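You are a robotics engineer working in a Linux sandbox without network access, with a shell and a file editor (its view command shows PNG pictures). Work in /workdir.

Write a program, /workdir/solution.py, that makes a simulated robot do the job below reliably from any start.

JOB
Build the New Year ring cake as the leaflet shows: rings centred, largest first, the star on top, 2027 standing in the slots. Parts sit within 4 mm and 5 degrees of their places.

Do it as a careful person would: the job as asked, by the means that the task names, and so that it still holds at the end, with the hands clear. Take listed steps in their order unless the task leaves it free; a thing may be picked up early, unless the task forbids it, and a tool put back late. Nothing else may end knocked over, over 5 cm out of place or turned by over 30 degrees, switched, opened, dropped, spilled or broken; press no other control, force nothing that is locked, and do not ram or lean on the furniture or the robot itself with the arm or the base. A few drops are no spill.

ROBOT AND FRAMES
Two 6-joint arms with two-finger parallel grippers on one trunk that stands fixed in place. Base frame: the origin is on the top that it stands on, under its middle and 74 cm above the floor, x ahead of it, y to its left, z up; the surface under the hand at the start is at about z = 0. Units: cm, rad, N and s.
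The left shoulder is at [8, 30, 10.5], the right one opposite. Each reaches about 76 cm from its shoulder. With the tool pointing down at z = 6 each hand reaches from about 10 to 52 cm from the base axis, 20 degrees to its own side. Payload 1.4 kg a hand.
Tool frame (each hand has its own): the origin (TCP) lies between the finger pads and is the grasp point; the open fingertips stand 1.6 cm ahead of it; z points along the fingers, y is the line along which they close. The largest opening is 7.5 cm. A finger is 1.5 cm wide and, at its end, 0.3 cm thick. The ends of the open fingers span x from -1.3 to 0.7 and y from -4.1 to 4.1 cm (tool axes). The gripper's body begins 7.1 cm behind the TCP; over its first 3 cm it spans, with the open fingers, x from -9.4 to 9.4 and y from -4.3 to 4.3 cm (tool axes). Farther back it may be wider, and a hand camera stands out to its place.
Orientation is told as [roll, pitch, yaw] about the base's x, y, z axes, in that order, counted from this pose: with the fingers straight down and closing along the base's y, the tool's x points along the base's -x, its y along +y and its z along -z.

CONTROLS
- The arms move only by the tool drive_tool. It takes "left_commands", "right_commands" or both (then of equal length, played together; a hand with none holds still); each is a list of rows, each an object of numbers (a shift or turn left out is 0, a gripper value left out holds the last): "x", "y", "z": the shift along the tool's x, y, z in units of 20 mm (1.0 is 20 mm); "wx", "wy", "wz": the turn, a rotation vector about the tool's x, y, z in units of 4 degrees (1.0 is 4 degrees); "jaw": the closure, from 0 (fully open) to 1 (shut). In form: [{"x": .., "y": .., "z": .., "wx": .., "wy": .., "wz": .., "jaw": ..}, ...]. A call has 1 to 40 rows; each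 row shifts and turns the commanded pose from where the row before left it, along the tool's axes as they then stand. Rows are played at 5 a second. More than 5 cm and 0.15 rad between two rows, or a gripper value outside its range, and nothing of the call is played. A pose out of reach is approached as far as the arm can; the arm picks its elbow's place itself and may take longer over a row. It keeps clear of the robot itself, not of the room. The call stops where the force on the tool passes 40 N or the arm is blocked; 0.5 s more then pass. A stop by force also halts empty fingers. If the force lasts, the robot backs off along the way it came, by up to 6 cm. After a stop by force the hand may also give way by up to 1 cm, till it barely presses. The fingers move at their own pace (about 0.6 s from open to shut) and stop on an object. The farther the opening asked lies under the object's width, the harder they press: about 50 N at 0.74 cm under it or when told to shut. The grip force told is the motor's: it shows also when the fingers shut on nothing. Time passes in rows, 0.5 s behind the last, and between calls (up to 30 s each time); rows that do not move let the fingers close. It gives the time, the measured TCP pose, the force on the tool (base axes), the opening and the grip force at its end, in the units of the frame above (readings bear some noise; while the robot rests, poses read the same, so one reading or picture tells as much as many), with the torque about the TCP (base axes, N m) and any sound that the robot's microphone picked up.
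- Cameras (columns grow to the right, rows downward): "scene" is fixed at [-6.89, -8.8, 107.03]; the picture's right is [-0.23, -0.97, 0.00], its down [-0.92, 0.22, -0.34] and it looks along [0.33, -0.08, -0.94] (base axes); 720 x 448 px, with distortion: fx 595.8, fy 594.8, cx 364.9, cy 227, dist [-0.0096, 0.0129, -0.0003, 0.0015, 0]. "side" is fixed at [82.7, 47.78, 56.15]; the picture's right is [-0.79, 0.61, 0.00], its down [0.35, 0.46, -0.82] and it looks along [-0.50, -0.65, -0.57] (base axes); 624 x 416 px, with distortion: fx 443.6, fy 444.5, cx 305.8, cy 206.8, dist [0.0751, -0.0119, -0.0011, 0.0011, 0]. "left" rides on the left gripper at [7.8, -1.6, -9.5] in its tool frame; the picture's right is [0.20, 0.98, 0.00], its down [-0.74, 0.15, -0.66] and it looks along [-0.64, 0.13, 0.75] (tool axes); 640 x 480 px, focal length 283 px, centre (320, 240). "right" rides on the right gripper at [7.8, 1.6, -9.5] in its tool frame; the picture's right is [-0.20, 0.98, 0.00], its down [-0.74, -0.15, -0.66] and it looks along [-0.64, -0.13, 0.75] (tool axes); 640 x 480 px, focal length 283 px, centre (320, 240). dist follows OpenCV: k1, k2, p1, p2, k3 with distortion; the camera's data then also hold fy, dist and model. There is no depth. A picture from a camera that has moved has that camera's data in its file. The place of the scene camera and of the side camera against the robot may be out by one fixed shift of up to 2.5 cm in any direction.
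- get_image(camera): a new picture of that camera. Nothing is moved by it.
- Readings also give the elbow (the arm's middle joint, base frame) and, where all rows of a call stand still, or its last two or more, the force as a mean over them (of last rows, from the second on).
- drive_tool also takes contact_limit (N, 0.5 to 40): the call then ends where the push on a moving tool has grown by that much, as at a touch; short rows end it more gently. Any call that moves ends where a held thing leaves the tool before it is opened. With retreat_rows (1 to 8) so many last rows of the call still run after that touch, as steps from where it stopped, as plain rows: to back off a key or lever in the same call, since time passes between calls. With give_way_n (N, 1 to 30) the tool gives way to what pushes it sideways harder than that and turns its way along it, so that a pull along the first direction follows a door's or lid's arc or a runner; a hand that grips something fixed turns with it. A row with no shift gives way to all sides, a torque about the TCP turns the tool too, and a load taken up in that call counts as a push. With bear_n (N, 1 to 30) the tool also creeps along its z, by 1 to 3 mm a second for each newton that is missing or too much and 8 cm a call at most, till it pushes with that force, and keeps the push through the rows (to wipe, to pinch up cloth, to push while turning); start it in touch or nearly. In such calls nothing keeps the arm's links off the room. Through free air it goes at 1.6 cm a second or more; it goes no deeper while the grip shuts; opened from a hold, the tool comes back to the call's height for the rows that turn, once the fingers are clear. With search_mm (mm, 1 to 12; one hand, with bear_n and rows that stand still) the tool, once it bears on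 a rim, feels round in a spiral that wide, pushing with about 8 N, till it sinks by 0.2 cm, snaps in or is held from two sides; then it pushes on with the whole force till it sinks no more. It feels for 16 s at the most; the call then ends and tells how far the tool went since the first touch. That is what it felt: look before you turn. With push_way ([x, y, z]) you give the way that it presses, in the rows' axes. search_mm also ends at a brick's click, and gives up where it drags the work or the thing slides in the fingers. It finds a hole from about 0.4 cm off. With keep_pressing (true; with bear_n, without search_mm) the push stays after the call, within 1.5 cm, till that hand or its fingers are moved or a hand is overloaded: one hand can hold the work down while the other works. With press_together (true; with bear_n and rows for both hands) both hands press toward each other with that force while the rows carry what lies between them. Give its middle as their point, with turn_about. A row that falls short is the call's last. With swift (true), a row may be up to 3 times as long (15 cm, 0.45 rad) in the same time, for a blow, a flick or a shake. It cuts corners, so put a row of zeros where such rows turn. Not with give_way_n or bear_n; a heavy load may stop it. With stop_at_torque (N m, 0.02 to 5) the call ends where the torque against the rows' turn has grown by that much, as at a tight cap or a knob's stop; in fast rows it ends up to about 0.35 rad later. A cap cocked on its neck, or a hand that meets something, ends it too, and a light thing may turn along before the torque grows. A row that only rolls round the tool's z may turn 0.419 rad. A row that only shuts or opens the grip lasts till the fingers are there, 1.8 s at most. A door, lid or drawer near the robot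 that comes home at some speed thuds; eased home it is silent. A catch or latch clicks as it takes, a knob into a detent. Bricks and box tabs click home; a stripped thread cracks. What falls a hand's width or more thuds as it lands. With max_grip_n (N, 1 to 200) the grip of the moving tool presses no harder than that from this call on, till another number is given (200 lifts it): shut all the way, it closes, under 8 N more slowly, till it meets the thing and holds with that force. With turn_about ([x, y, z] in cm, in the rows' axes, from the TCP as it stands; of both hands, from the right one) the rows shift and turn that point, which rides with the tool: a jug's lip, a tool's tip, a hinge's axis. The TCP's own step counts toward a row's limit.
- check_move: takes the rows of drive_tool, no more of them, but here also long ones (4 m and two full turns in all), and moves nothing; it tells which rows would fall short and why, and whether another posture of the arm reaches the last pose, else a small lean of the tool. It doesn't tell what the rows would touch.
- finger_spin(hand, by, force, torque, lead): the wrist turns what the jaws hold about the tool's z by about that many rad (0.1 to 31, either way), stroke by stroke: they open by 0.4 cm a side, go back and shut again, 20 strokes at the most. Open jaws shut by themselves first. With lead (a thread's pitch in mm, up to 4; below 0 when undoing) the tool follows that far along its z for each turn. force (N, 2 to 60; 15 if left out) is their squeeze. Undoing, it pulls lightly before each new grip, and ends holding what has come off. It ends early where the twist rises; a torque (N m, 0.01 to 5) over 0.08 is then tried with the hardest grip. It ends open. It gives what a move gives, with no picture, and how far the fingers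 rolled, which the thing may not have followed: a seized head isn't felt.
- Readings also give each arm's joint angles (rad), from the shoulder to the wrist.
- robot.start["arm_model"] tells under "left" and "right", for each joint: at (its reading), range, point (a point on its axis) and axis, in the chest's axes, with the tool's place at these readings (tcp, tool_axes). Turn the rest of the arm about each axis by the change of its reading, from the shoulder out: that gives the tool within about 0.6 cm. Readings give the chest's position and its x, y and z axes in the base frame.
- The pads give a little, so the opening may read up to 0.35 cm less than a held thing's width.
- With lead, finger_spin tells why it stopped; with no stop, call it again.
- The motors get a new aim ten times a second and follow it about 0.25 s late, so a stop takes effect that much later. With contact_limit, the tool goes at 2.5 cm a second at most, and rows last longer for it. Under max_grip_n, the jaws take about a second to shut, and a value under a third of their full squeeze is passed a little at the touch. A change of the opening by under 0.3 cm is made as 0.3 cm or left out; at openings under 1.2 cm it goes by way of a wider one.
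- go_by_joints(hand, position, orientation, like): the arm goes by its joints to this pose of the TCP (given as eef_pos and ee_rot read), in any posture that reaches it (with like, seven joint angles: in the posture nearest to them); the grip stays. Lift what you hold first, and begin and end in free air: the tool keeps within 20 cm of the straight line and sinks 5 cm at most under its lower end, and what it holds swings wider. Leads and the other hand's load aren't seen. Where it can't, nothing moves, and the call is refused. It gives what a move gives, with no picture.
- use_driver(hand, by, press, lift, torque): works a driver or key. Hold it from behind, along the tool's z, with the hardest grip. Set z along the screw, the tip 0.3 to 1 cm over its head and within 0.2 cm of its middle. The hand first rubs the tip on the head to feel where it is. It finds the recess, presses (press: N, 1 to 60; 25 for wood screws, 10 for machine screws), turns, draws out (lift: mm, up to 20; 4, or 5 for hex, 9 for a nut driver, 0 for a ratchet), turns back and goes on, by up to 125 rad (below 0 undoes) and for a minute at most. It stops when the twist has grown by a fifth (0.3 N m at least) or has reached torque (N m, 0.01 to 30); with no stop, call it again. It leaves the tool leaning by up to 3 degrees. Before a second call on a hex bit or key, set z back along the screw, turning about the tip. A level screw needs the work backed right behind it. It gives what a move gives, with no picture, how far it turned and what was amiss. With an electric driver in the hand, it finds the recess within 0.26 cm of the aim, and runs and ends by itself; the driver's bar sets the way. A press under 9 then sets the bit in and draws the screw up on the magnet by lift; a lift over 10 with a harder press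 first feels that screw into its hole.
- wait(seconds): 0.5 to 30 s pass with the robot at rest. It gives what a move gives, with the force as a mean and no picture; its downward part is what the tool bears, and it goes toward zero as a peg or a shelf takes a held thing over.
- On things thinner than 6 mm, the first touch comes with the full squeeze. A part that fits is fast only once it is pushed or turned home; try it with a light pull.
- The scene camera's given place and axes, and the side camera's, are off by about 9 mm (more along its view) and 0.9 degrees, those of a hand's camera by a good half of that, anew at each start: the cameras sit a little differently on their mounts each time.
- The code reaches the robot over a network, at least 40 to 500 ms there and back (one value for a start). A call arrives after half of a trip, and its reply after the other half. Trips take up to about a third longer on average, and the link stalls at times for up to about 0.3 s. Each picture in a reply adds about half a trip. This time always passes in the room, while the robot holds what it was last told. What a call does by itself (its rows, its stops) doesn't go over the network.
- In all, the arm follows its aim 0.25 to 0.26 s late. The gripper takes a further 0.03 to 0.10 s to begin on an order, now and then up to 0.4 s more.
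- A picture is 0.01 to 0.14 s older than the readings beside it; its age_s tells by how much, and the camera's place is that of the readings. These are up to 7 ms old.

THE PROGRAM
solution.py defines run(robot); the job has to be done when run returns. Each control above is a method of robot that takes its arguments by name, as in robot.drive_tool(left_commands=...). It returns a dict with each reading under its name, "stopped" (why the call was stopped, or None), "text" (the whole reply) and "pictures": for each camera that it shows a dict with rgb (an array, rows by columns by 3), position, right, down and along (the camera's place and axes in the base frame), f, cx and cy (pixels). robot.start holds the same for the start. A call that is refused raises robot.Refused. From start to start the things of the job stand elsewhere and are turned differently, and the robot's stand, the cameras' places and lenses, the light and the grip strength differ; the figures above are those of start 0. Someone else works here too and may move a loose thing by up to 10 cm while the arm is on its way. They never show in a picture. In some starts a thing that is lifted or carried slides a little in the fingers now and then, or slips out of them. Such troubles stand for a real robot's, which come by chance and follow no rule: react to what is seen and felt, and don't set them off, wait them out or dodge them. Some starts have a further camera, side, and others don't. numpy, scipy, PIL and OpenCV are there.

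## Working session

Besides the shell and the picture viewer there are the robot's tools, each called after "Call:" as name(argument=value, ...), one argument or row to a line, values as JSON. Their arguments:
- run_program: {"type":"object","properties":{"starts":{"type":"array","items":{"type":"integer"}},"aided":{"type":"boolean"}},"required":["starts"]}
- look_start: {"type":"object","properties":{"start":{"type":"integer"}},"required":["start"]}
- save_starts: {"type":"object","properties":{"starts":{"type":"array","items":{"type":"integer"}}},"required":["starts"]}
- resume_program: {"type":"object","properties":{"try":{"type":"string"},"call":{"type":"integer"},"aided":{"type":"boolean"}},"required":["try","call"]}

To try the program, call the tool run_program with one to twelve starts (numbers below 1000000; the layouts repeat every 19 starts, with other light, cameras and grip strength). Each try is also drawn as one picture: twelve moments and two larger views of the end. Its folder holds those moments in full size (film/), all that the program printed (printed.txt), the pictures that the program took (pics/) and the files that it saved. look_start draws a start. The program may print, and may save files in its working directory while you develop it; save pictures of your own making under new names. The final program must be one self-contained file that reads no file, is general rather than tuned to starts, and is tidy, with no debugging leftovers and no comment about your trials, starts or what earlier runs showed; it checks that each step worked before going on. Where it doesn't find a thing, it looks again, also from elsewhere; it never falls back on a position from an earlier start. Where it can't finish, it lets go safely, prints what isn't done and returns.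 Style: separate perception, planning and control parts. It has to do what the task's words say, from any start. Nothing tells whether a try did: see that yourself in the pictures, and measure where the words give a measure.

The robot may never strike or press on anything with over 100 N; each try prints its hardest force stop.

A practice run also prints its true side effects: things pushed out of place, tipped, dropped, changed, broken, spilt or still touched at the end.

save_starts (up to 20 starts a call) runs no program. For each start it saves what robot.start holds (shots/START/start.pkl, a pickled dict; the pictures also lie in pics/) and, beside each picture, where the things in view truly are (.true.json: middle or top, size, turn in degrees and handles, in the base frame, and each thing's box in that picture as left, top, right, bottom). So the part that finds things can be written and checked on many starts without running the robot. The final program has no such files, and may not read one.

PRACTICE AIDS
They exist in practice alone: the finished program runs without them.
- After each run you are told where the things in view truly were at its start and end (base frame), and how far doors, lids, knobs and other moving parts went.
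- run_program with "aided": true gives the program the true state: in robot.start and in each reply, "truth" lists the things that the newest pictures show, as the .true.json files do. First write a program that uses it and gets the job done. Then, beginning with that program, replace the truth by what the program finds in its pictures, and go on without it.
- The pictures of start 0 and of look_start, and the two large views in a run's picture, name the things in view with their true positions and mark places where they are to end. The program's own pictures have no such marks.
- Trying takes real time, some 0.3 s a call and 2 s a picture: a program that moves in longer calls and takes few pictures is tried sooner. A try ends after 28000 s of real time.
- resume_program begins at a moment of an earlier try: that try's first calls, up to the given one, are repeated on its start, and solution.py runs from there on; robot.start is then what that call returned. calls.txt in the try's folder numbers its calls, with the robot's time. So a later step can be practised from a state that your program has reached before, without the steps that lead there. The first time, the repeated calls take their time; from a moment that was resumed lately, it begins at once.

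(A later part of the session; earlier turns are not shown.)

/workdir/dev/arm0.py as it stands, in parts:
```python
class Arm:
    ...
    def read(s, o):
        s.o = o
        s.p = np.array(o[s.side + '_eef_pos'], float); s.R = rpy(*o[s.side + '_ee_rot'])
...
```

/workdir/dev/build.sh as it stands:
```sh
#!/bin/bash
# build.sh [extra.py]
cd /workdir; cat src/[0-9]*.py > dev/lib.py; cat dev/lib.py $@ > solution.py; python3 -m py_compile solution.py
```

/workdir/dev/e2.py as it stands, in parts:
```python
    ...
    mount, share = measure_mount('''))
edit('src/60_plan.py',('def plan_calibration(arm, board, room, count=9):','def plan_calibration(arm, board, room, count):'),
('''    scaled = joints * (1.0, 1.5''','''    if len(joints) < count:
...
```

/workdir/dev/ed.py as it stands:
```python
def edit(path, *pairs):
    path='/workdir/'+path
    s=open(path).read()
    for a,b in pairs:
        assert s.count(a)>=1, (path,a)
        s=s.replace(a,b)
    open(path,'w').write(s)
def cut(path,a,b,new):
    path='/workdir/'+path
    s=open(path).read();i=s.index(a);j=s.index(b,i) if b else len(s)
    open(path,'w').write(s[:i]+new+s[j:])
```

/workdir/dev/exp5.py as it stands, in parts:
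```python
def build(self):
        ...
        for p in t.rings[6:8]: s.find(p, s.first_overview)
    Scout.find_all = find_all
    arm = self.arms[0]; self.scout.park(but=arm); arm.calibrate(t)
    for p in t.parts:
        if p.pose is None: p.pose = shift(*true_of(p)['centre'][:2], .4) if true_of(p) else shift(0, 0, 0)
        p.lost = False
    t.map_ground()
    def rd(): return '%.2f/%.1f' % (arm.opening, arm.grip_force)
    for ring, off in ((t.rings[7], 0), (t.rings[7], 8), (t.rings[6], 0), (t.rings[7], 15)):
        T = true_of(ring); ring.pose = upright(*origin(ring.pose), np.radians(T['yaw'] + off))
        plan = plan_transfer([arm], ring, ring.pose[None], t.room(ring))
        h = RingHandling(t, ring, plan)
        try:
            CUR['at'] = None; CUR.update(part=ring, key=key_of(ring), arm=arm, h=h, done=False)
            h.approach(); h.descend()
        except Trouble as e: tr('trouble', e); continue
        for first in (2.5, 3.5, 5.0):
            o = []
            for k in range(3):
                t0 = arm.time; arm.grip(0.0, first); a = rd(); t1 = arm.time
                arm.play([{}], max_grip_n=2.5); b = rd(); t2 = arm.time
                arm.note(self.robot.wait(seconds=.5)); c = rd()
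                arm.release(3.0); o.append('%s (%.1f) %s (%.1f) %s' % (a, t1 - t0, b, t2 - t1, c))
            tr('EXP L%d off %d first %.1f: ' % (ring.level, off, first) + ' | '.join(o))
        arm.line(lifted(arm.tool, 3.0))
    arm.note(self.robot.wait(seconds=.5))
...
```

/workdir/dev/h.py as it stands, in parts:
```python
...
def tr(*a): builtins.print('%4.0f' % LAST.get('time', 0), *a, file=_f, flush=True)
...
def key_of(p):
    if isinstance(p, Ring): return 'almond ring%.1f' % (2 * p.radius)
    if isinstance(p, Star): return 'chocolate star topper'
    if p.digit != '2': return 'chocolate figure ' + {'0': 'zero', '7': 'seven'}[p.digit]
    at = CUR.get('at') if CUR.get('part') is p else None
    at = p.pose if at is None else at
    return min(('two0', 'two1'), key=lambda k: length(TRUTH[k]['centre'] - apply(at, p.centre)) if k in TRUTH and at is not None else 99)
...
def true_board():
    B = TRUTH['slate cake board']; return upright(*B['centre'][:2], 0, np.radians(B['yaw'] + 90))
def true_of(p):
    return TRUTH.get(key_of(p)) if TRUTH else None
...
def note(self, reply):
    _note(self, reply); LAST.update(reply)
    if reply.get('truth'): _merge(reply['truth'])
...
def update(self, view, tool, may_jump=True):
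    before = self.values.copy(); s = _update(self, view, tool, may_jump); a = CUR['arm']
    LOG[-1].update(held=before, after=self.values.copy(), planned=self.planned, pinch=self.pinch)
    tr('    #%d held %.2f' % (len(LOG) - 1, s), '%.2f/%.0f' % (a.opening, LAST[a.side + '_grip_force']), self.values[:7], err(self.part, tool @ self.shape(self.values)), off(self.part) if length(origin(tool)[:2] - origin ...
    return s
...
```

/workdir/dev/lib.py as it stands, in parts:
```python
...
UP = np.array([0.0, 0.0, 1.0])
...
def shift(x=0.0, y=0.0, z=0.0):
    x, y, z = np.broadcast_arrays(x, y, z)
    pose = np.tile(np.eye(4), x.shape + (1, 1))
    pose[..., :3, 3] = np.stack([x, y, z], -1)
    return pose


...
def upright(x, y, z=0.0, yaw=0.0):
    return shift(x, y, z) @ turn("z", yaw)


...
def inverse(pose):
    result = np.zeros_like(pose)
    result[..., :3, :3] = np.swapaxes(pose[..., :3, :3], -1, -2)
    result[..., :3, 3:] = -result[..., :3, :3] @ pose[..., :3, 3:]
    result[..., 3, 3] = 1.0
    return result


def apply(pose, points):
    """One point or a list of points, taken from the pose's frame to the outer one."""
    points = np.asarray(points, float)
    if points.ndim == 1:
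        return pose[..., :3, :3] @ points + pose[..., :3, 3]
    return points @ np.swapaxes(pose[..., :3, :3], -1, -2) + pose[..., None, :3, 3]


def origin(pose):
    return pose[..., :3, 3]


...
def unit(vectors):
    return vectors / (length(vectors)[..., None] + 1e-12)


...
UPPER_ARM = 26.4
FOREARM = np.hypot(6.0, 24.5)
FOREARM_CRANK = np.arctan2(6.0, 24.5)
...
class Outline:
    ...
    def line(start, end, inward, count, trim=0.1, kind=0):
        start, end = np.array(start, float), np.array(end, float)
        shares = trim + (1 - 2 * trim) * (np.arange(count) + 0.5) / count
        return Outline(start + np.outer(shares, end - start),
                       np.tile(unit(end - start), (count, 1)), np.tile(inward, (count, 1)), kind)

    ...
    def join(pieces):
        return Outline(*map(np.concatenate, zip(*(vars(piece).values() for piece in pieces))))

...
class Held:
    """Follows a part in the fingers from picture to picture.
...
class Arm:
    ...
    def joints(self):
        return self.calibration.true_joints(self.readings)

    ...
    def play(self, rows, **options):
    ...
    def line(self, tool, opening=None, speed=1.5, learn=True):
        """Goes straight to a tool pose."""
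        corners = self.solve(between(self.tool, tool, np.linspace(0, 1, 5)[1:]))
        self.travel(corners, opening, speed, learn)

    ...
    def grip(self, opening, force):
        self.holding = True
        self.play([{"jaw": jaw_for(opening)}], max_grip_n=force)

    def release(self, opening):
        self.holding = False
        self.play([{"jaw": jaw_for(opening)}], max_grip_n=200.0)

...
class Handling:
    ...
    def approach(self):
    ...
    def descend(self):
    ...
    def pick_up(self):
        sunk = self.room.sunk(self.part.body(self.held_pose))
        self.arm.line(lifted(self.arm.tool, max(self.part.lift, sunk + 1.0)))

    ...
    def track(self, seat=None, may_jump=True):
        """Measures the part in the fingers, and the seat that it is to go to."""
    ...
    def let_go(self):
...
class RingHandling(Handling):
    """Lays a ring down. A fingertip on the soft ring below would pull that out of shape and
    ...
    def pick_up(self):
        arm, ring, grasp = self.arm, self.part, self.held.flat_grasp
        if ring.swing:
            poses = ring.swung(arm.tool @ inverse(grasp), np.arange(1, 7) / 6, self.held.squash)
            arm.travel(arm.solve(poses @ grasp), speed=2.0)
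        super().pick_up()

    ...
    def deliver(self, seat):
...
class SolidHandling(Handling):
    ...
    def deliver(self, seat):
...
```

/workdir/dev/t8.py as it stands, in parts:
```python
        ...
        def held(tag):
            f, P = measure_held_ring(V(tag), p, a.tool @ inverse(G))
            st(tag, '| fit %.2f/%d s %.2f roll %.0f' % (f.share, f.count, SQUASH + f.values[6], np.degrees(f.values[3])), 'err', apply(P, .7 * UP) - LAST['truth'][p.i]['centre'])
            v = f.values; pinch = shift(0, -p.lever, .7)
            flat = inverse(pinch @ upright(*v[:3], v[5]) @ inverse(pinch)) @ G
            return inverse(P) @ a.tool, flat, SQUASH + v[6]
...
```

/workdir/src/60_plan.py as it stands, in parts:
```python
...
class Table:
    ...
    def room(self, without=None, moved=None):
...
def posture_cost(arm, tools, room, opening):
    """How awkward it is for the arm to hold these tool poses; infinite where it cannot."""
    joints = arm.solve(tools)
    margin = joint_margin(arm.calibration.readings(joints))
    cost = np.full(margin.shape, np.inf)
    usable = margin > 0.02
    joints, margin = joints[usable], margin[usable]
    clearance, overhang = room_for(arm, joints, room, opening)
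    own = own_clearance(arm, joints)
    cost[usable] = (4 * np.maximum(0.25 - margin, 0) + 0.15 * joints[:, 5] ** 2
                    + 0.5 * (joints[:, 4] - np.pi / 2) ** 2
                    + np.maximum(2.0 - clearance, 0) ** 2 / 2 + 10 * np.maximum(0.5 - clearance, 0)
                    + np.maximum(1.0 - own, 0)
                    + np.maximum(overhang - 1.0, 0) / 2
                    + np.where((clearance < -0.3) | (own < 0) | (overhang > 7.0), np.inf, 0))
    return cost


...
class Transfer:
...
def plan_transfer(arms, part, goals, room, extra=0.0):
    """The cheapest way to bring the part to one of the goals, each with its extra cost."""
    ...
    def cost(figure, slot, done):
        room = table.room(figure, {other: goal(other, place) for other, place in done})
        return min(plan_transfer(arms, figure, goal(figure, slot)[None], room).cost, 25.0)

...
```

Call:
run_program(
  starts=[219,226,215,222,210,223],
  aided=true,
)

```text
start 219: the program ran to its end; ended at 227 s after 136 calls; force stops 0; side effects: rc ring7 broken; picture: runs/051_start219/film.png
truly, at the start (base frame, cm): slate cake board middle [36.2, -26.0, 1.0], turned -94.0 degrees; almond ring middle [24.1, 8.4, 1.1], turned -92.0 degrees; almond ring middle [46.3, -63.5, 1.1], turned -87.0 degrees; almond ring middle [40.1, -3.5, 1.1], turned -92.0 degrees; almond ring middle [32.3, -51.7, 1.1], turned -87.0 degrees; almond ring middle [27.5, -66.6, 1.1], turned -87.0 degrees; almond ring middle [43.5, 11.2, 1.1], turned -92.0 degrees; almond ring middle [24.1, 8.4, 1.1], turned -92.0 degrees; almond ring middle [46.3, -63.5, 1.1], turned -87.0 degrees; almond ring middle [40.1, -3.5, 1.1], turned -92.0 degrees; almond ring middle [32.3, -51.7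, 1.1], turned -87.0 degrees; chocolate star topper middle [20.0, -6.5, 3.9], turned -92.0 degrees; chocolate figure two middle [18.1, -22.5, 3.7], turned -97.0 degrees; chocolate figure zero middle [16.7, -34.5, 3.7], turned -97.0 degrees; chocolate figure two middle [17.4, -28.5, 3.7], turned -97.0 degrees; chocolate figure seven middle [18.8, -16.7, 3.7], turned -97.0 degrees
truly, at the end (base frame, cm): slate cake board middle [36.2, -26.0, 1.0], turned -94.0 degrees; almond ring middle [24.1, 8.4, 1.1], turned -92.0 degrees; almond ring middle [46.2, -63.6, 1.1], turned -87.0 degrees; almond ring middle [40.1, -3.5, 1.1], turned -92.0 degrees; almond ring middle [32.2, -51.7, 1.1], turned -87.0 degrees; almond ring middle [27.7, -66.7, 1.1], turned -96.0 degrees; almond ring middle [43.5, 11.2, 1.1], turned -92.0 degrees; almond ring middle [24.0, 8.4, 1.1], turned -92.0 degrees; almond ring middle [46.4, -63.9, 1.1], turned -91.0 degrees; almond ring middle [40.1, -3.5, 1.1], turned -92.0 degrees; almond ring middle [32.2, -51.7, 1.1], turned -87.0 degrees; chocolate star topper middle [20.0, -6.5, 3.9], turned -92.0 degrees; chocolate figure two middle [18.1, -22.5, 3.7], turned -97.0 degrees; chocolate figure zero middle [16.7, -34.5, 3.7], turned -97.0 degrees; chocolate figure two middle [17.4, -28.5, 3.7], turned -97.0 degrees; chocolate figure seven middle [18.8, -16.7, 3.7], turned -97.0 degrees

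start 226: the program ran to its end; ended at 158 s after 82 calls; force stops 0; side effects: rc ring4 broken; rc ring7 broken; picture: runs/051_start226/film.png
truly, at the start (base frame, cm): slate cake board middle [40.6, -20.5, 1.0], turned -91.0 degrees; almond ring middle [21.2, 13.0, 1.1], turned -89.0 degrees; almond ring middle [46.6, -58.6, 1.1], turned -94.0 degrees; almond ring middle [37.8, 1.9, 1.1], turned -89.0 degrees; almond ring middle [34.0, -45.2, 1.1], turned -94.0 degrees; almond ring middle [27.5, -59.5, 1.1], turned -94.0 degrees; almond ring middle [40.5, 16.7, 1.1], turned -89.0 degrees; almond ring middle [21.2, 13.0, 1.1], turned -89.0 degrees; almond ring middle [46.6, -58.6, 1.1], turned -94.0 degrees; almond ring middle [37.8, 1.9, 1.1], turned -89.0 degrees; almond ring middle [34.0, -45.2, 1.1], turned -94.0 degrees; chocolate star topper middle [17.8, -2.0, 3.9], turned -89.0 degrees; chocolate figure two middle [21.3, -17.4, 3.7], turned -84.0 degrees; chocolate figure zero middle [22.5, -29.4, 3.7], turned -84.0 degrees; chocolate figure two middle [21.9, -23.4, 3.7], turned -84.0 degrees; chocolate figure seven middle [20.7, -11.5, 3.7], turned -84.0 degrees
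truly, at the end (base frame, cm): slate cake board middle [40.6, -20.5, 1.0], turned -91.0 degrees; almond ring middle [21.2, 13.0, 1.1], turned -89.0 degrees; almond ring middle [46.6, -58.6, 1.1], turned -94.0 degrees; almond ring middle [37.8, 1.9, 1.1], turned -89.0 degrees; almond ring middle [34.0, -45.2, 1.1], turned -94.0 degrees; almond ring middle [30.0, -59.8, 1.1], turned -87.0 degrees; almond ring middle [40.5, 16.7, 1.1], turned -89.0 degrees; almond ring middle [21.1, 13.2, 1.1], turned -89.0 degrees; almond ring middle [49.4, -58.1, 1.1], turned -95.0 degrees; almond ring middle [37.8, 1.9, 1.1], turned -89.0 degrees; almond ring middle [34.0, -45.2, 1.1], turned -94.0 degrees; chocolate star topper middle [17.8, -2.0, 3.9], turned -89.0 degrees; chocolate figure two middle [21.3, -17.4, 3.7], turned -84.0 degrees; chocolate figure zero middle [22.5, -29.4, 3.7], turned -84.0 degrees; chocolate figure two middle [21.9, -23.4, 3.7], turned -84.0 degrees; chocolate figure seven middle [20.7, -11.5, 3.7], turned -84.0 degrees

start 215: the program ran to its end; ended at 112 s after 53 calls; force stops 0; side effects: rc ring6 broken; rc ring7 broken; picture: runs/051_start215/film.png
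truly, at the start (base frame, cm): slate cake board middle [36.5, -26.0, 1.0], turned -90.0 degrees; almond ring middle [24.5, 8.5, 1.1], turned -92.0 degrees; almond ring middle [46.8, -66.1, 1.1], turned -104.0 degrees; almond ring middle [40.4, -3.6, 1.1], turned -92.0 degrees; almond ring middle [36.7, -50.7, 1.1], turned -104.0 degrees; almond ring middle [27.8, -63.6, 1.1], turned -104.0 degrees; almond ring middle [43.9, 11.1, 1.1], turned -92.0 degrees; almond ring middle [24.5, 8.5, 1.1], turned -92.0 degrees; almond ring middle [46.8, -66.1, 1.1], turned -104.0 degrees; almond ring middle [40.4, -3.6, 1.1], turned -92.0 degrees; almond ring middle [36.7, -50.7, 1.1], turned -104.0 degrees; chocolate star topper middle [20.2, -6.3, 3.9], turned -92.0 degrees; chocolate figure two middle [19.4, -23.7, 3.7], turned -97.0 degrees; chocolate figure zero middle [17.9, -35.7, 3.7], turned -97.0 degrees; chocolate figure two middle [18.7, -29.7, 3.7], turned -97.0 degrees; chocolate figure seven middle [20.1, -17.8, 3.7], turned -97.0 degrees
truly, at the end (base frame, cm): slate cake board middle [36.5, -26.0, 1.0], turned -90.0 degrees; almond ring middle [24.5, 8.5, 1.1], turned -92.0 degrees; almond ring middle [46.5, -66.1, 1.1], turned -104.0 degrees; almond ring middle [40.4, -3.6, 1.1], turned -92.0 degrees; almond ring middle [36.7, -50.7, 1.1], turned -104.0 degrees; almond ring middle [27.8, -63.6, 1.1], turned -104.0 degrees; almond ring middle [43.9, 11.1, 1.1], turned -92.0 degrees; almond ring middle [24.2, 8.5, 1.1], turned -93.0 degrees; almond ring middle [46.0, -66.4, 1.1], turned -106.0 degrees; almond ring middle [40.4, -3.6, 1.1], turned -92.0 degrees; almond ring middle [36.7, -50.7, 1.1], turned -104.0 degrees; chocolate star topper middle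 [20.2, -6.3, 3.9], turned -92.0 degrees; chocolate figure two middle [19.4, -23.7, 3.7], turned -97.0 degrees; chocolate figure zero middle [17.9, -35.7, 3.7], turned -97.0 degrees; chocolate figure two middle [18.7, -29.7, 3.7], turned -97.0 degrees; chocolate figure seven middle [20.1, -17.8, 3.7], turned -97.0 degrees

start 222: the program ran to its end; ended at 170 s after 84 calls; force stops 0; side effects: rc ring7 broken; picture: runs/051_start222/film.png
truly, at the start (base frame, cm): slate cake board middle [41.5, -21.0, 1.0], turned -90.0 degrees; almond ring middle [27.9, 13.3, 1.1], turned -89.0 degrees; almond ring middle [50.9, -60.6, 1.1], turned -98.0 degrees; almond ring middle [44.5, 2.2, 1.1], turned -89.0 degrees; almond ring middle [39.3, -46.4, 1.1], turned -98.0 degrees; almond ring middle [31.8, -60.2, 1.1], turned -98.0 degrees; almond ring middle [47.1, 17.0, 1.1], turned -89.0 degrees; almond ring middle [27.9, 13.3, 1.1], turned -89.0 degrees; almond ring middle [50.9, -60.6, 1.1], turned -98.0 degrees; almond ring middle [44.5, 2.2, 1.1], turned -89.0 degrees; almond ring middle [39.3, -46.4, 1.1], turned -98.0 degrees; chocolate star topper middle [24.6, -1.8, 3.9], turned -89.0 degrees; chocolate figure two middle [18.8, -17.7, 3.7], turned -92.0 degrees; chocolate figure zero middle [18.4, -29.7, 3.7], turned -92.0 degrees; chocolate figure two middle [18.6, -23.7, 3.7], turned -92.0 degrees; chocolate figure seven middle [18.9, -11.8, 3.7], turned -92.0 degrees
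truly, at the end (base frame, cm): slate cake board middle [41.5, -21.0, 1.0], turned -90.0 degrees; almond ring middle [27.9, 13.3, 1.1], turned -89.0 degrees; almond ring middle [50.9, -60.6, 1.1], turned -98.0 degrees; almond ring middle [44.5, 2.2, 1.1], turned -89.0 degrees; almond ring middle [39.3, -46.4, 1.1], turned -98.0 degrees; almond ring middle [31.8, -60.2, 1.1], turned -98.0 degrees; almond ring middle [47.1, 17.0, 1.1], turned -89.0 degrees; almond ring middle [27.9, 13.6, 1.1], turned -88.0 degrees; almond ring middle [50.5, -61.4, 1.1], turned -102.0 degrees; almond ring middle [44.5, 2.2, 1.1], turned -89.0 degrees; almond ring middle [39.3, -46.4, 1.1], turned -98.0 degrees; chocolate star topper middle [24.6, -1.8, 3.9], turned -89.0 degrees; chocolate figure two middle [18.8, -17.7, 3.7], turned -92.0 degrees; chocolate figure zero middle [18.4, -29.7, 3.7], turned -92.0 degrees; chocolate figure two middle [18.6, -23.7, 3.7], turned -92.0 degrees; chocolate figure seven middle [18.9, -11.8, 3.7], turned -92.0 degrees

start 210: the program ran to its end; ended at 277 s after 153 calls; force stops 0; side effects: rc ring4 broken; rc ring7 broken; picture: runs/051_start210/film.png
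truly, at the start (base frame, cm): slate cake board middle [40.4, -20.8, 1.0], turned -93.0 degrees; almond ring middle [23.5, 13.7, 1.1], turned -91.0 degrees; almond ring middle [44.8, -60.0, 1.1], turned -95.0 degrees; almond ring middle [39.5, 1.8, 1.1], turned -91.0 degrees; almond ring middle [32.3, -46.5, 1.1], turned -95.0 degrees; almond ring middle [25.7, -60.7, 1.1], turned -95.0 degrees; almond ring middle [42.9, 16.5, 1.1], turned -91.0 degrees; almond ring middle [23.5, 13.7, 1.1], turned -91.0 degrees; almond ring middle [44.8, -60.0, 1.1], turned -95.0 degrees; almond ring middle [39.5, 1.8, 1.1], turned -91.0 degrees; almond ring middle [32.3, -46.5, 1.1], turned -95.0 degrees; chocolate star topper middle [19.5, -1.2, 3.9], turned -91.0 degrees; chocolate figure two middle [19.8, -17.6, 3.7], turned -93.0 degrees; chocolate figure zero middle [19.1, -29.6, 3.7], turned -93.0 degrees; chocolate figure two middle [19.5, -23.6, 3.7], turned -93.0 degrees; chocolate figure seven middle [20.1, -11.7, 3.7], turned -93.0 degrees
truly, at the end (base frame, cm): slate cake board middle [40.4, -20.8, 1.0], turned -93.0 degrees; almond ring middle [23.4, 13.6, 1.1], turned -91.0 degrees; almond ring middle [44.8, -60.0, 1.1], turned -95.0 degrees; almond ring middle [39.4, 1.8, 1.1], turned -91.0 degrees; almond ring middle [32.3, -46.5, 1.1], turned -95.0 degrees; almond ring middle [25.6, -60.9, 1.2], turned -99.0 degrees; almond ring middle [42.8, 16.5, 1.1], turned -91.0 degrees; almond ring middle [23.6, 13.6, 1.1], turned -92.0 degrees; almond ring middle [44.8, -60.1, 1.1], turned -106.0 degrees; almond ring middle [39.4, 1.8, 1.1], turned -91.0 degrees; almond ring middle [32.3, -46.5, 1.1], turned -95.0 degrees; chocolate star topper middle [19.3,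 -1.3, 3.9], turned -91.0 degrees; chocolate figure two middle [19.8, -17.6, 3.7], turned -93.0 degrees; chocolate figure zero middle [19.1, -29.6, 3.7], turned -93.0 degrees; chocolate figure two middle [19.5, -23.6, 3.7], turned -93.0 degrees; chocolate figure seven middle [20.1, -11.7, 3.7], turned -93.0 degrees

start 223: the program ran to its end; ended at 125 s after 70 calls; force stops 0; side effects: rc ring6 broken; rc ring7 broken; picture: runs/051_start223/film.png
truly, at the start (base frame, cm): slate cake board middle [35.7, -26.4, 1.0], turned -91.0 degrees; almond ring middle [24.8, 8.8, 1.1], turned -89.0 degrees; almond ring middle [42.0, -65.6, 1.1], turned -104.0 degrees; almond ring middle [41.2, -2.5, 1.1], turned -89.0 degrees; almond ring middle [31.8, -50.2, 1.1], turned -104.0 degrees; almond ring middle [23.0, -63.2, 1.1], turned -104.0 degrees; almond ring middle [44.0, 12.3, 1.1], turned -89.0 degrees; almond ring middle [24.8, 8.8, 1.1], turned -89.0 degrees; almond ring middle [42.0, -65.6, 1.1], turned -104.0 degrees; almond ring middle [41.2, -2.5, 1.1], turned -89.0 degrees; almond ring middle [31.8, -50.2, 1.1], turned -104.0 degrees; chocolate star topper middle [21.3, -6.3, 3.9], turned -89.0 degrees; chocolate figure two middle [14.8, -23.2, 3.7], turned -88.0 degrees; chocolate figure zero middle [15.1, -35.2, 3.7], turned -88.0 degrees; chocolate figure two middle [14.9, -29.2, 3.7], turned -88.0 degrees; chocolate figure seven middle [14.6, -17.3, 3.7], turned -88.0 degrees
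truly, at the end (base frame, cm): slate cake board middle [35.7, -26.4, 1.0], turned -91.0 degrees; almond ring middle [24.8, 8.8, 1.1], turned -89.0 degrees; almond ring middle [41.9, -65.6, 1.1], turned -104.0 degrees; almond ring middle [41.2, -2.5, 1.1], turned -89.0 degrees; almond ring middle [31.8, -50.2, 1.1], turned -104.0 degrees; almond ring middle [25.7, -63.9, 1.1], turned -101.0 degrees; almond ring middle [44.0, 12.3, 1.1], turned -89.0 degrees; almond ring middle [24.7, 9.0, 1.1], turned -86.0 degrees; almond ring middle [42.0, -65.9, 1.1], turned -109.0 degrees; almond ring middle [41.2, -2.5, 1.1], turned -89.0 degrees; almond ring middle [31.8, -50.2, 1.1], turned -104.0 degrees; chocolate star topper middle [21.3, -6.3, 3.9], turned -89.0 degrees; chocolate figure two middle [14.8, -23.2, 3.7], turned -88.0 degrees; chocolate figure zero middle [15.1, -35.2, 3.7], turned -88.0 degrees; chocolate figure two middle [14.9, -29.2, 3.7], turned -88.0 degrees; chocolate figure seven middle [14.6, -17.3, 3.7], turned -88.0 degrees
```

```bash
cd /workdir; for r in runs/051*; do echo $r; grep -E 'EXP|rouble|Error' $r/trace.txt; done
```

```text
runs/051_start210
  78 EXP mode 0 L7 off 0: e held thing left the tool; the commanded pose is now the measured one
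  96 EXP mode 0 L7 off 10: the fingers did not get down beside the 7.6 cm ring
 147 EXP mode 0 L6 off 0: 1.47/1.7 (2.1) 1.47/2.0 | 1.54/2.9 (2.1) 1.40/2.6 | 1.50/17.2 (2.1) 1.38/2.6 | 1.54/3.1 (1.9) 1.45/2.3 | 1.36/2.6 (2.7) 1.36/3.7 | 1.36/2.5 | the right arm cannot reach
 147 EXP mode 0 L4 off 0: the right arm cannot reach
 198 EXP mode 0 L4 off 8: 1.29/2.8 (2.9) 1.29/2.7 | 1.33/7.2 (1.9) 1.27/3.6 | 1.36/4.7 (2.0) 1.31/2.3 | 1.31/6.3 (2.2) 1.27/3.6 | 1.29/2.8 (2.9) 1.27/1.3 | e held thing left the tool; the commanded pose is now the measured one
 274 EXP mode 0 L7 off 0: 1.36/4.7 (2.2) 1.31/3.0 | 1.33/6.8 (1.9) 1.27/3.4 | 1.24/19.7 (2.0) 1.22/1.5 | 1.29/6.0 (2.2) 1.24/3.2 | 1.31/6.0 (2.2) 1.24/3.0 | 1.22/2.2 | 1.22/2.5 | 1.22/2.3 | slid [-0.12 -0.04  0.14]
runs/051_start215
  72 EXP mode 1 L7 off 0: e held thing left the tool; the commanded pose is now the measured one
  79 EXP mode 1 L7 off 10: the 7.6 cm ring is not where it was
  99 EXP mode 1 L6 off 0: e held thing left the tool; the commanded pose is now the measured one
  99 EXP mode 1 L4 off 0: the right arm cannot reach
  99 EXP mode 1 L4 off 8: the right arm cannot reach
 109 EXP mode 1 L7 off 0: the 7.6 cm ring is not where it was
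runs/051_start219
  89 EXP mode 0 L7 off 0: 1.52/2.6 (1.9) 1.36/4.3 | 1.43/3.8 (1.9) 1.40/2.7 | 1.45/4.4 (1.8) 1.45/2.6 | 1.47/2.5 (1.9) 1.33/4.1 | e held thing left the tool; the commanded pose is now the measured one
  91 EXP mode 0 L7 off 10: the 7.6 cm ring is not where it was
 137 EXP mode 0 L6 off 0: 1.33/3.7 (2.4) 1.36/4.2 | 1.45/6.0 (1.9) 1.40/3.8 | 1.50/4.8 (2.2) 1.45/2.7 | 1.52/3.3 (1.9) 1.38/3.7 | 1.45/4.9 (1.9) 1.43/3.0 | 1.43/2.7 | the right arm cannot reach
 208 EXP mode 0 L4 off 0: 1.47/3.3 (1.9) 1.38/2.8 | 1.38/2.8 (2.5) 1.38/2.8 | 1.36/2.7 (2.4) 1.36/3.0 | 1.40/19.0 (1.8) 1.38/2.6 | 1.31/3.3 (2.4) 1.31/3.9 | 1.31/3.6 | 1.31/3.3 | 1.31/3.4 | slid [ 0.05  0.01 -0.07]
 221 EXP mode 0 L4 off 8: e held thing left the tool; the commanded pose is now the measured one
 224 EXP mode 0 L7 off 0: the 7.6 cm ring is not where it was
runs/051_start222
  91 EXP mode 0 L7 off 0: 1.50/3.5 (2.1) 1.34/3.2 | 1.42/4.4 (2.1) 1.41/3.1 | 1.47/4.0 (2.0) 1.34/4.6 | e held thing left the tool; the commanded pose is now the measured one
 110 EXP mode 0 L7 off 10: the fingers did not get down beside the 7.6 cm ring
 155 EXP mode 0 L6 off 0: 1.46/4.6 (2.1) 1.41/3.3 | 1.47/4.2 (2.1) 1.46/2.7 | 1.44/4.9 (2.0) 1.41/3.9 | 1.47/4.0 (2.1) 1.46/2.3 | 1.50/3.3 (2.1) 1.34/3.4 | 1.34/4.2 | the right arm cannot reach
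 155 EXP mode 0 L4 off 0: the right arm cannot reach
 155 EXP mode 0 L4 off 8: the right arm cannot reach
 166 EXP mode 0 L7 off 0: the right arm cannot reach
runs/051_start223
  77 EXP mode 1 L7 off 0: 1.30/9.9 (1.1) 1.27/8.4 | e held thing left the tool; the commanded pose is now the measured one
  78 EXP mode 1 L7 off 10: the 7.6 cm ring is not where it was
  96 EXP mode 1 L6 off 0: e held thing left the tool; the commanded pose is now the measured one
  96 EXP mode 1 L4 off 0: the right arm cannot reach
 119 EXP mode 1 L4 off 8: 1.30/7.0 (1.0) 1.24/5.2 | e held thing left the tool; the commanded pose is now the measured one
 122 EXP mode 1 L7 off 0: the 7.6 cm ring is not where it was
runs/051_start226
  74 EXP mode 1 L7 off 0: e held thing left the tool; the commanded pose is now the measured one
  76 EXP mode 1 L7 off 10: the 7.6 cm ring is not where it was
 128 EXP mode 1 L6 off 0: 1.30/4.5 (1.9) 1.30/4.6 | 1.36/10.1 (1.3) 1.27/5.9 | 1.35/8.6 (1.3) 1.29/6.1 | 1.33/9.1 (1.3) 1.27/6.2 | 1.30/9.3 (1.6) 1.24/6.7 | 1.24/6.5 | the right arm cannot reach
 128 EXP mode 1 L4 off 0: the right arm cannot reach
 150 EXP mode 1 L4 off 8: e held thing left the tool; the commanded pose is now the measured one
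 154 EXP mode 1 L7 off 0: the 7.6 cm ring is not where it was
```

```bash
cd /workdir/dev; python3 - <<'E'
s=open('exp5.py').read()
i=s.index('    for ring, off in');j=s.index('    arm.note(self.robot.wait(seconds=.5))\nBuilder')
s=s[:i]+'''    mode = {36.2: 0, 40.6: 1, 36.5: 1, 41.5: 0, 40.4: 1, 35.7: 0}[true_board()[0, 3].round(1)]
    def close(h, asked):
        if mode == 1: arm.release(asked + 0.35)
        t0 = arm.time; arm.grip(asked, 200.0 if mode else 7.0); a = rd(); t1 = arm.time; arm.play([{}])
        o.append('%.2f: %s (%.1f) %s' % (asked, a, t1 - t0, rd()))
    for ring, off, asked in ((t.rings[7], 0, 1.42), (t.rings[7], 10, 1.36), (t.rings[7], 0, 1.36), (t.rings[6], 0, 1.36), (t.rings[6], 8, 1.36), (t.rings[7], 0, 1.32)):
        o = []
        try:
            T = true_of(ring); ring.lost = False; ring.pose = upright(*apply(t.board @ inverse(true_board()), T['centre'])[:2], .4, np.radians(T['yaw'] + off))
            plan = plan_transfer([arm], ring, (shift(*2 * unit(origin(arm.foot) - origin(ring.pose)) * (1, 1, 0)) @ ring.pose)[None] if ring.level == 7 and asked > 1.4 else ring.pose[None], t.room(ring))
            h = RingHandling(t, ring, plan); h.seated = False
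            CUR['at'] = None; CUR.update(part=ring, key=key_of(ring), arm=arm, h=h, done=False)
            h.approach()
            try:
                h.descend()
                for k in range(2): close(h, asked); arm.release(3.0)
                close(h, asked); reached = inverse(h.start @ plan.stance) @ arm.tool; h.held = Held(ring, h.grip, plan.grasp, reached); h.track()
                h.lifted = True; h.pick_up(); h.track(); o.append(rd()); low = arm.tool
                for k in range(2): arm.line(shift(*10 * unit(origin(arm.foot) - origin(low)) * (1, 1, 0) + 5 * UP) @ low, speed=2.5); arm.line(low, speed=2.5); o.append(rd())
                h.track(); o.append('slid %s' % h.held.values[:4]); h.deliver(plan.goal)
            finally: h.let_go()
        except Trouble as e: o.append(str(e)[-70:])
        tr('EXP mode %d L%d off %d: ' % (mode, ring.level, off) + ' | '.join(o))
'''+s[j:]
open('exp7.py','w').write(s)
from ed import *
edit('src/60_plan.py',
('''    cost[usable] = (4 * np.maximum(0.25 - margin, 0) + 0.15 * joints[:, 5] ** 2
''','''    spare_reach = (UPPER_ARM + FOREARM) * (1 - np.cos((joints[:, 2] - FOREARM_CRANK) / 2))
    cost[usable] = (4 * np.maximum(0.25 - margin, 0) + 0.15 * joints[:, 5] ** 2
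                    + np.maximum(2.5 - spare_reach, 0) ** 2
'''))
E
cd ..; dev/build.sh dev/h.py dev/exp7.py
```

```text
(no output)
```

Call:
run_program(
  starts=[219,226,215,222,210,223],
  aided=true,
)

```text
start 219: the program ran to its end; ended at 163 s after 94 calls; force stops 0; side effects: rc ring6 broken; rc ring7 broken; picture: runs/052_start219/film.png
truly, at the start (base frame, cm): slate cake board middle [36.2, -26.0, 1.0], turned -94.0 degrees; almond ring middle [24.1, 8.4, 1.1], turned -92.0 degrees; almond ring middle [46.3, -63.5, 1.1], turned -87.0 degrees; almond ring middle [40.1, -3.5, 1.1], turned -92.0 degrees; almond ring middle [32.3, -51.7, 1.1], turned -87.0 degrees; almond ring middle [27.5, -66.6, 1.1], turned -87.0 degrees; almond ring middle [43.5, 11.2, 1.1], turned -92.0 degrees; almond ring middle [24.1, 8.4, 1.1], turned -92.0 degrees; almond ring middle [46.3, -63.5, 1.1], turned -87.0 degrees; almond ring middle [40.1, -3.5, 1.1], turned -92.0 degrees; almond ring middle [32.3, -51.7, 1.1], turned -87.0 degrees; chocolate star topper middle [20.0, -6.5, 3.9], turned -92.0 degrees; chocolate figure two middle [18.1, -22.5, 3.7], turned -97.0 degrees; chocolate figure zero middle [16.7, -34.5, 3.7], turned -97.0 degrees; chocolate figure two middle [17.4, -28.5, 3.7], turned -97.0 degrees; chocolate figure seven middle [18.8, -16.7, 3.7], turned -97.0 degrees
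truly, at the end (base frame, cm): slate cake board middle [36.2, -26.0, 1.0], turned -94.0 degrees; almond ring middle [24.1, 8.4, 1.1], turned -92.0 degrees; almond ring middle [46.3, -63.5, 1.1], turned -87.0 degrees; almond ring middle [40.1, -3.5, 1.1], turned -92.0 degrees; almond ring middle [32.3, -51.7, 1.1], turned -87.0 degrees; almond ring middle [27.5, -66.6, 1.1], turned -87.0 degrees; almond ring middle [43.5, 11.2, 1.1], turned -92.0 degrees; almond ring middle [23.9, 8.3, 1.1], turned -93.0 degrees; almond ring middle [46.5, -64.2, 1.1], turned -100.0 degrees; almond ring middle [40.1, -3.5, 1.1], turned -92.0 degrees; almond ring middle [32.3, -51.7, 1.1], turned -87.0 degrees; chocolate star topper middle [20.0, -6.5, 3.9], turned -92.0 degrees; chocolate figure two middle [18.1, -22.5, 3.7], turned -97.0 degrees; chocolate figure zero middle [16.7, -34.5, 3.7], turned -97.0 degrees; chocolate figure two middle [17.4, -28.5, 3.7], turned -97.0 degrees; chocolate figure seven middle [18.8, -16.7, 3.7], turned -97.0 degrees

start 226: the program ran to its end; ended at 223 s after 123 calls; force stops 0; side effects: rc ring6 broken; rc ring7 broken; picture: runs/052_start226/film.png
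truly, at the start (base frame, cm): slate cake board middle [40.6, -20.5, 1.0], turned -91.0 degrees; almond ring middle [21.2, 13.0, 1.1], turned -89.0 degrees; almond ring middle [46.6, -58.6, 1.1], turned -94.0 degrees; almond ring middle [37.8, 1.9, 1.1], turned -89.0 degrees; almond ring middle [34.0, -45.2, 1.1], turned -94.0 degrees; almond ring middle [27.5, -59.5, 1.1], turned -94.0 degrees; almond ring middle [40.5, 16.7, 1.1], turned -89.0 degrees; almond ring middle [21.2, 13.0, 1.1], turned -89.0 degrees; almond ring middle [46.6, -58.6, 1.1], turned -94.0 degrees; almond ring middle [37.8, 1.9, 1.1], turned -89.0 degrees; almond ring middle [34.0, -45.2, 1.1], turned -94.0 degrees; chocolate star topper middle [17.8, -2.0, 3.9], turned -89.0 degrees; chocolate figure two middle [21.3, -17.4, 3.7], turned -84.0 degrees; chocolate figure zero middle [22.5, -29.4, 3.7], turned -84.0 degrees; chocolate figure two middle [21.9, -23.4, 3.7], turned -84.0 degrees; chocolate figure seven middle [20.7, -11.5, 3.7], turned -84.0 degrees
truly, at the end (base frame, cm): slate cake board middle [40.6, -20.5, 1.0], turned -91.0 degrees; almond ring middle [21.2, 13.0, 1.1], turned -89.0 degrees; almond ring middle [46.2, -58.8, 1.1], turned -94.0 degrees; almond ring middle [37.8, 1.9, 1.1], turned -89.0 degrees; almond ring middle [34.0, -45.2, 1.1], turned -94.0 degrees; almond ring middle [27.5, -59.5, 1.1], turned -94.0 degrees; almond ring middle [40.5, 16.7, 1.1], turned -89.0 degrees; almond ring middle [20.9, 12.9, 1.2], turned -90.0 degrees; almond ring middle [45.8, -59.6, 1.1], turned -96.0 degrees; almond ring middle [37.8, 1.9, 1.1], turned -89.0 degrees; almond ring middle [34.0, -45.2, 1.1], turned -94.0 degrees; chocolate star topper middle [17.8, -2.0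, 3.9], turned -89.0 degrees; chocolate figure two middle [21.3, -17.4, 3.7], turned -84.0 degrees; chocolate figure zero middle [22.5, -29.4, 3.7], turned -84.0 degrees; chocolate figure two middle [21.9, -23.4, 3.7], turned -84.0 degrees; chocolate figure seven middle [20.7, -11.5, 3.7], turned -84.0 degrees

start 215: the program ran to its end; ended at 130 s after 74 calls; force stops 0; side effects: rc ring6 broken; rc ring7 broken; picture: runs/052_start215/film.png
truly, at the start (base frame, cm): slate cake board middle [36.5, -26.0, 1.0], turned -90.0 degrees; almond ring middle [24.5, 8.5, 1.1], turned -92.0 degrees; almond ring middle [46.8, -66.1, 1.1], turned -104.0 degrees; almond ring middle [40.4, -3.6, 1.1], turned -92.0 degrees; almond ring middle [36.7, -50.7, 1.1], turned -104.0 degrees; almond ring middle [27.8, -63.6, 1.1], turned -104.0 degrees; almond ring middle [43.9, 11.1, 1.1], turned -92.0 degrees; almond ring middle [24.5, 8.5, 1.1], turned -92.0 degrees; almond ring middle [46.8, -66.1, 1.1], turned -104.0 degrees; almond ring middle [40.4, -3.6, 1.1], turned -92.0 degrees; almond ring middle [36.7, -50.7, 1.1], turned -104.0 degrees; chocolate star topper middle [20.2, -6.3, 3.9], turned -92.0 degrees; chocolate figure two middle [19.4, -23.7, 3.7], turned -97.0 degrees; chocolate figure zero middle [17.9, -35.7, 3.7], turned -97.0 degrees; chocolate figure two middle [18.7, -29.7, 3.7], turned -97.0 degrees; chocolate figure seven middle [20.1, -17.8, 3.7], turned -97.0 degrees
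truly, at the end (base frame, cm): slate cake board middle [36.5, -26.0, 1.0], turned -90.0 degrees; almond ring middle [24.5, 8.5, 1.1], turned -92.0 degrees; almond ring middle [46.8, -66.1, 1.1], turned -104.0 degrees; almond ring middle [40.4, -3.6, 1.1], turned -92.0 degrees; almond ring middle [36.7, -50.7, 1.1], turned -104.0 degrees; almond ring middle [27.8, -63.6, 1.1], turned -104.0 degrees; almond ring middle [43.9, 11.1, 1.1], turned -92.0 degrees; almond ring middle [24.4, 8.4, 1.1], turned -94.0 degrees; almond ring middle [46.8, -66.2, 1.1], turned -105.0 degrees; almond ring middle [40.4, -3.6, 1.1], turned -92.0 degrees; almond ring middle [36.7, -50.7, 1.1], turned -104.0 degrees; chocolate star topper middle [20.2, -6.3, 3.9], turned -92.0 degrees; chocolate figure two middle [19.4, -23.7, 3.7], turned -97.0 degrees; chocolate figure zero middle [17.9, -35.7, 3.7], turned -97.0 degrees; chocolate figure two middle [18.7, -29.7, 3.7], turned -97.0 degrees; chocolate figure seven middle [20.1, -17.8, 3.7], turned -97.0 degrees

start 222: the program ran to its end; ended at 141 s after 64 calls; force stops 0; side effects: rc ring6 broken; rc ring7 broken; picture: runs/052_start222/film.png
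truly, at the start (base frame, cm): slate cake board middle [41.5, -21.0, 1.0], turned -90.0 degrees; almond ring middle [27.9, 13.3, 1.1], turned -89.0 degrees; almond ring middle [50.9, -60.6, 1.1], turned -98.0 degrees; almond ring middle [44.5, 2.2, 1.1], turned -89.0 degrees; almond ring middle [39.3, -46.4, 1.1], turned -98.0 degrees; almond ring middle [31.8, -60.2, 1.1], turned -98.0 degrees; almond ring middle [47.1, 17.0, 1.1], turned -89.0 degrees; almond ring middle [27.9, 13.3, 1.1], turned -89.0 degrees; almond ring middle [50.9, -60.6, 1.1], turned -98.0 degrees; almond ring middle [44.5, 2.2, 1.1], turned -89.0 degrees; almond ring middle [39.3, -46.4, 1.1], turned -98.0 degrees; chocolate star topper middle [24.6, -1.8, 3.9], turned -89.0 degrees; chocolate figure two middle [18.8, -17.7, 3.7], turned -92.0 degrees; chocolate figure zero middle [18.4, -29.7, 3.7], turned -92.0 degrees; chocolate figure two middle [18.6, -23.7, 3.7], turned -92.0 degrees; chocolate figure seven middle [18.9, -11.8, 3.7], turned -92.0 degrees
truly, at the end (base frame, cm): slate cake board middle [41.5, -21.0, 1.0], turned -90.0 degrees; almond ring middle [27.9, 13.3, 1.1], turned -89.0 degrees; almond ring middle [50.9, -60.6, 1.1], turned -98.0 degrees; almond ring middle [44.5, 2.2, 1.1], turned -89.0 degrees; almond ring middle [39.3, -46.4, 1.1], turned -98.0 degrees; almond ring middle [31.8, -60.2, 1.1], turned -98.0 degrees; almond ring middle [47.1, 17.0, 1.1], turned -89.0 degrees; almond ring middle [27.9, 13.4, 1.1], turned -87.0 degrees; almond ring middle [50.9, -60.6, 1.1], turned -97.0 degrees; almond ring middle [44.5, 2.2, 1.1], turned -89.0 degrees; almond ring middle [39.3, -46.4, 1.1], turned -98.0 degrees; chocolate star topper middle [24.6, -1.8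, 3.9], turned -89.0 degrees; chocolate figure two middle [18.8, -17.7, 3.7], turned -92.0 degrees; chocolate figure zero middle [18.4, -29.7, 3.7], turned -92.0 degrees; chocolate figure two middle [18.6, -23.7, 3.7], turned -92.0 degrees; chocolate figure seven middle [18.9, -11.8, 3.7], turned -92.0 degrees

start 210: the program ran to its end; ended at 165 s after 84 calls; force stops 0; side effects: rc ring6 broken; rc ring7 broken; picture: runs/052_start210/film.png
truly, at the start (base frame, cm): slate cake board middle [40.4, -20.8, 1.0], turned -93.0 degrees; almond ring middle [23.5, 13.7, 1.1], turned -91.0 degrees; almond ring middle [44.8, -60.0, 1.1], turned -95.0 degrees; almond ring middle [39.5, 1.8, 1.1], turned -91.0 degrees; almond ring middle [32.3, -46.5, 1.1], turned -95.0 degrees; almond ring middle [25.7, -60.7, 1.1], turned -95.0 degrees; almond ring middle [42.9, 16.5, 1.1], turned -91.0 degrees; almond ring middle [23.5, 13.7, 1.1], turned -91.0 degrees; almond ring middle [44.8, -60.0, 1.1], turned -95.0 degrees; almond ring middle [39.5, 1.8, 1.1], turned -91.0 degrees; almond ring middle [32.3, -46.5, 1.1], turned -95.0 degrees; chocolate star topper middle [19.5, -1.2, 3.9], turned -91.0 degrees; chocolate figure two middle [19.8, -17.6, 3.7], turned -93.0 degrees; chocolate figure zero middle [19.1, -29.6, 3.7], turned -93.0 degrees; chocolate figure two middle [19.5, -23.6, 3.7], turned -93.0 degrees; chocolate figure seven middle [20.1, -11.7, 3.7], turned -93.0 degrees
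truly, at the end (base frame, cm): slate cake board middle [40.4, -20.8, 1.0], turned -93.0 degrees; almond ring middle [23.5, 13.7, 1.1], turned -91.0 degrees; almond ring middle [44.8, -60.0, 1.1], turned -95.0 degrees; almond ring middle [39.5, 1.8, 1.1], turned -91.0 degrees; almond ring middle [32.3, -46.5, 1.1], turned -95.0 degrees; almond ring middle [25.7, -60.7, 1.1], turned -95.0 degrees; almond ring middle [42.9, 16.5, 1.1], turned -91.0 degrees; almond ring middle [23.2, 13.5, 1.2], turned -94.0 degrees; almond ring middle [44.6, -60.3, 1.1], turned -98.0 degrees; almond ring middle [39.5, 1.8, 1.1], turned -91.0 degrees; almond ring middle [32.3, -46.5, 1.1], turned -95.0 degrees; chocolate star topper middle [19.4, -1.2, 3.9], turned -91.0 degrees; chocolate figure two middle [19.8, -17.6, 3.7], turned -93.0 degrees; chocolate figure zero middle [19.1, -29.6, 3.7], turned -93.0 degrees; chocolate figure two middle [19.5, -23.6, 3.7], turned -93.0 degrees; chocolate figure seven middle [20.1, -11.7, 3.7], turned -93.0 degrees

start 223: the program ran to its end; ended at 123 s after 65 calls; force stops 0; side effects: rc ring6 broken; rc ring7 broken; picture: runs/052_start223/film.png
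truly, at the start (base frame, cm): slate cake board middle [35.7, -26.4, 1.0], turned -91.0 degrees; almond ring middle [24.8, 8.8, 1.1], turned -89.0 degrees; almond ring middle [42.0, -65.6, 1.1], turned -104.0 degrees; almond ring middle [41.2, -2.5, 1.1], turned -89.0 degrees; almond ring middle [31.8, -50.2, 1.1], turned -104.0 degrees; almond ring middle [23.0, -63.2, 1.1], turned -104.0 degrees; almond ring middle [44.0, 12.3, 1.1], turned -89.0 degrees; almond ring middle [24.8, 8.8, 1.1], turned -89.0 degrees; almond ring middle [42.0, -65.6, 1.1], turned -104.0 degrees; almond ring middle [41.2, -2.5, 1.1], turned -89.0 degrees; almond ring middle [31.8, -50.2, 1.1], turned -104.0 degrees; chocolate star topper middle [21.3, -6.3, 3.9], turned -89.0 degrees; chocolate figure two middle [14.8, -23.2, 3.7], turned -88.0 degrees; chocolate figure zero middle [15.1, -35.2, 3.7], turned -88.0 degrees; chocolate figure two middle [14.9, -29.2, 3.7], turned -88.0 degrees; chocolate figure seven middle [14.6, -17.3, 3.7], turned -88.0 degrees
truly, at the end (base frame, cm): slate cake board middle [35.7, -26.4, 1.0], turned -91.0 degrees; almond ring middle [24.8, 8.8, 1.1], turned -89.0 degrees; almond ring middle [42.0, -65.6, 1.1], turned -104.0 degrees; almond ring middle [41.2, -2.5, 1.1], turned -89.0 degrees; almond ring middle [31.8, -50.2, 1.1], turned -104.0 degrees; almond ring middle [23.0, -63.2, 1.1], turned -104.0 degrees; almond ring middle [44.0, 12.3, 1.1], turned -89.0 degrees; almond ring middle [24.6, 8.9, 1.1], turned -88.0 degrees; almond ring middle [41.8, -65.7, 1.1], turned -107.0 degrees; almond ring middle [41.2, -2.5, 1.1], turned -89.0 degrees; almond ring middle [31.8, -50.2, 1.1], turned -104.0 degrees; chocolate star topper middle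 [21.3, -6.3, 3.9], turned -89.0 degrees; chocolate figure two middle [14.8, -23.2, 3.7], turned -88.0 degrees; chocolate figure zero middle [15.1, -35.2, 3.7], turned -88.0 degrees; chocolate figure two middle [14.9, -29.2, 3.7], turned -88.0 degrees; chocolate figure seven middle [14.6, -17.3, 3.7], turned -88.0 degrees
```

```bash
cd /workdir; for r in runs/052*; do echo $r; grep -E 'EXP|rouble|Error' $r/trace.txt | tr -s ' '; done
```

```text
runs/052_start210
 84 EXP mode 1 L7 off 0: e held thing left the tool; the commanded pose is now the measured one
 86 EXP mode 1 L7 off 10: the 7.6 cm ring is not where it was
 89 EXP mode 1 L7 off 0: the 7.6 cm ring is not where it was
 125 EXP mode 1 L6 off 0: 1.36: 1.40/4.2 (1.7) 1.38/3.3 | e held thing left the tool; the commanded pose is now the measured one
 153 EXP mode 1 L6 off 8: 1.36: 1.45/4.1 (1.2) 1.38/2.2 | e held thing left the tool; the commanded pose is now the measured one
 161 EXP mode 1 L7 off 0: the 7.6 cm ring is not where it was
runs/052_start215
 80 EXP mode 1 L7 off 0: 1.42: 1.48/6.1 (0.9) 1.44/3.2 | e held thing left the tool; the commanded pose is now the measured one
 82 EXP mode 1 L7 off 10: the 7.6 cm ring is not where it was
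 89 EXP mode 1 L7 off 0: the 7.6 cm ring is not where it was
 118 EXP mode 1 L6 off 0: 1.36: 1.40/4.2 (1.4) 1.39/3.7 | e held thing left the tool; the commanded pose is now the measured one
 120 EXP mode 1 L6 off 8: the 8.8 cm ring is not where it was
 127 EXP mode 1 L7 off 0: the 7.6 cm ring is not where it was
runs/052_start219
 73 EXP mode 0 L7 off 0: e held thing left the tool; the commanded pose is now the measured one
 96 EXP mode 0 L7 off 10: e held thing left the tool; the commanded pose is now the measured one
 116 EXP mode 0 L7 off 0: e held thing left the tool; the commanded pose is now the measured one
 149 EXP mode 0 L6 off 0: 1.36: 1.43/5.5 (2.4) 1.40/4.1 | e held thing left the tool; the commanded pose is now the measured one
 151 EXP mode 0 L6 off 8: the 8.8 cm ring is not where it was
 160 EXP mode 0 L7 off 0: the 7.6 cm ring is not where it was
runs/052_start222
 86 EXP mode 0 L7 off 0: 1.42: 1.50/3.8 (2.4) 1.50/4.0 | e held thing left the tool; the commanded pose is now the measured one
 93 EXP mode 0 L7 off 10: the 7.6 cm ring is not where it was
 101 EXP mode 0 L7 off 0: the 7.6 cm ring is not where it was
 128 EXP mode 0 L6 off 0: e held thing left the tool; the commanded pose is now the measured one
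 130 EXP mode 0 L6 off 8: the 8.8 cm ring is not where it was
 137 EXP mode 0 L7 off 0: the 7.6 cm ring is not where it was
runs/052_start223
 76 EXP mode 0 L7 off 0: e held thing left the tool; the commanded pose is now the measured one
 78 EXP mode 0 L7 off 10: the right arm cannot reach
 81 EXP mode 0 L7 off 0: the right arm cannot reach
 108 EXP mode 0 L6 off 0: e held thing left the tool; the commanded pose is now the measured one
 110 EXP mode 0 L6 off 8: the 8.8 cm ring has moved
 120 EXP mode 0 L7 off 0: the right arm cannot reach
runs/052_start226
 88 EXP mode 1 L7 off 0: e held thing left the tool; the commanded pose is now the measured one
 107 EXP mode 1 L7 off 10: the fingers did not get down beside the 7.6 cm ring
 127 EXP mode 1 L7 off 0: the fingers did not get down beside the 7.6 cm ring
 164 EXP mode 1 L6 off 0: 1.36: 1.43/4.0 (1.8) 1.40/2.9 | e held thing left the tool; the commanded pose is now the measured one
 194 EXP mode 1 L6 off 8: 1.36: 1.40/3.4 (1.7) 1.38/1.8 | e held thing left the tool; the commanded pose is now the measured one
 220 EXP mode 1 L7 off 0: the fingers did not get down beside the 7.6 cm ring
```

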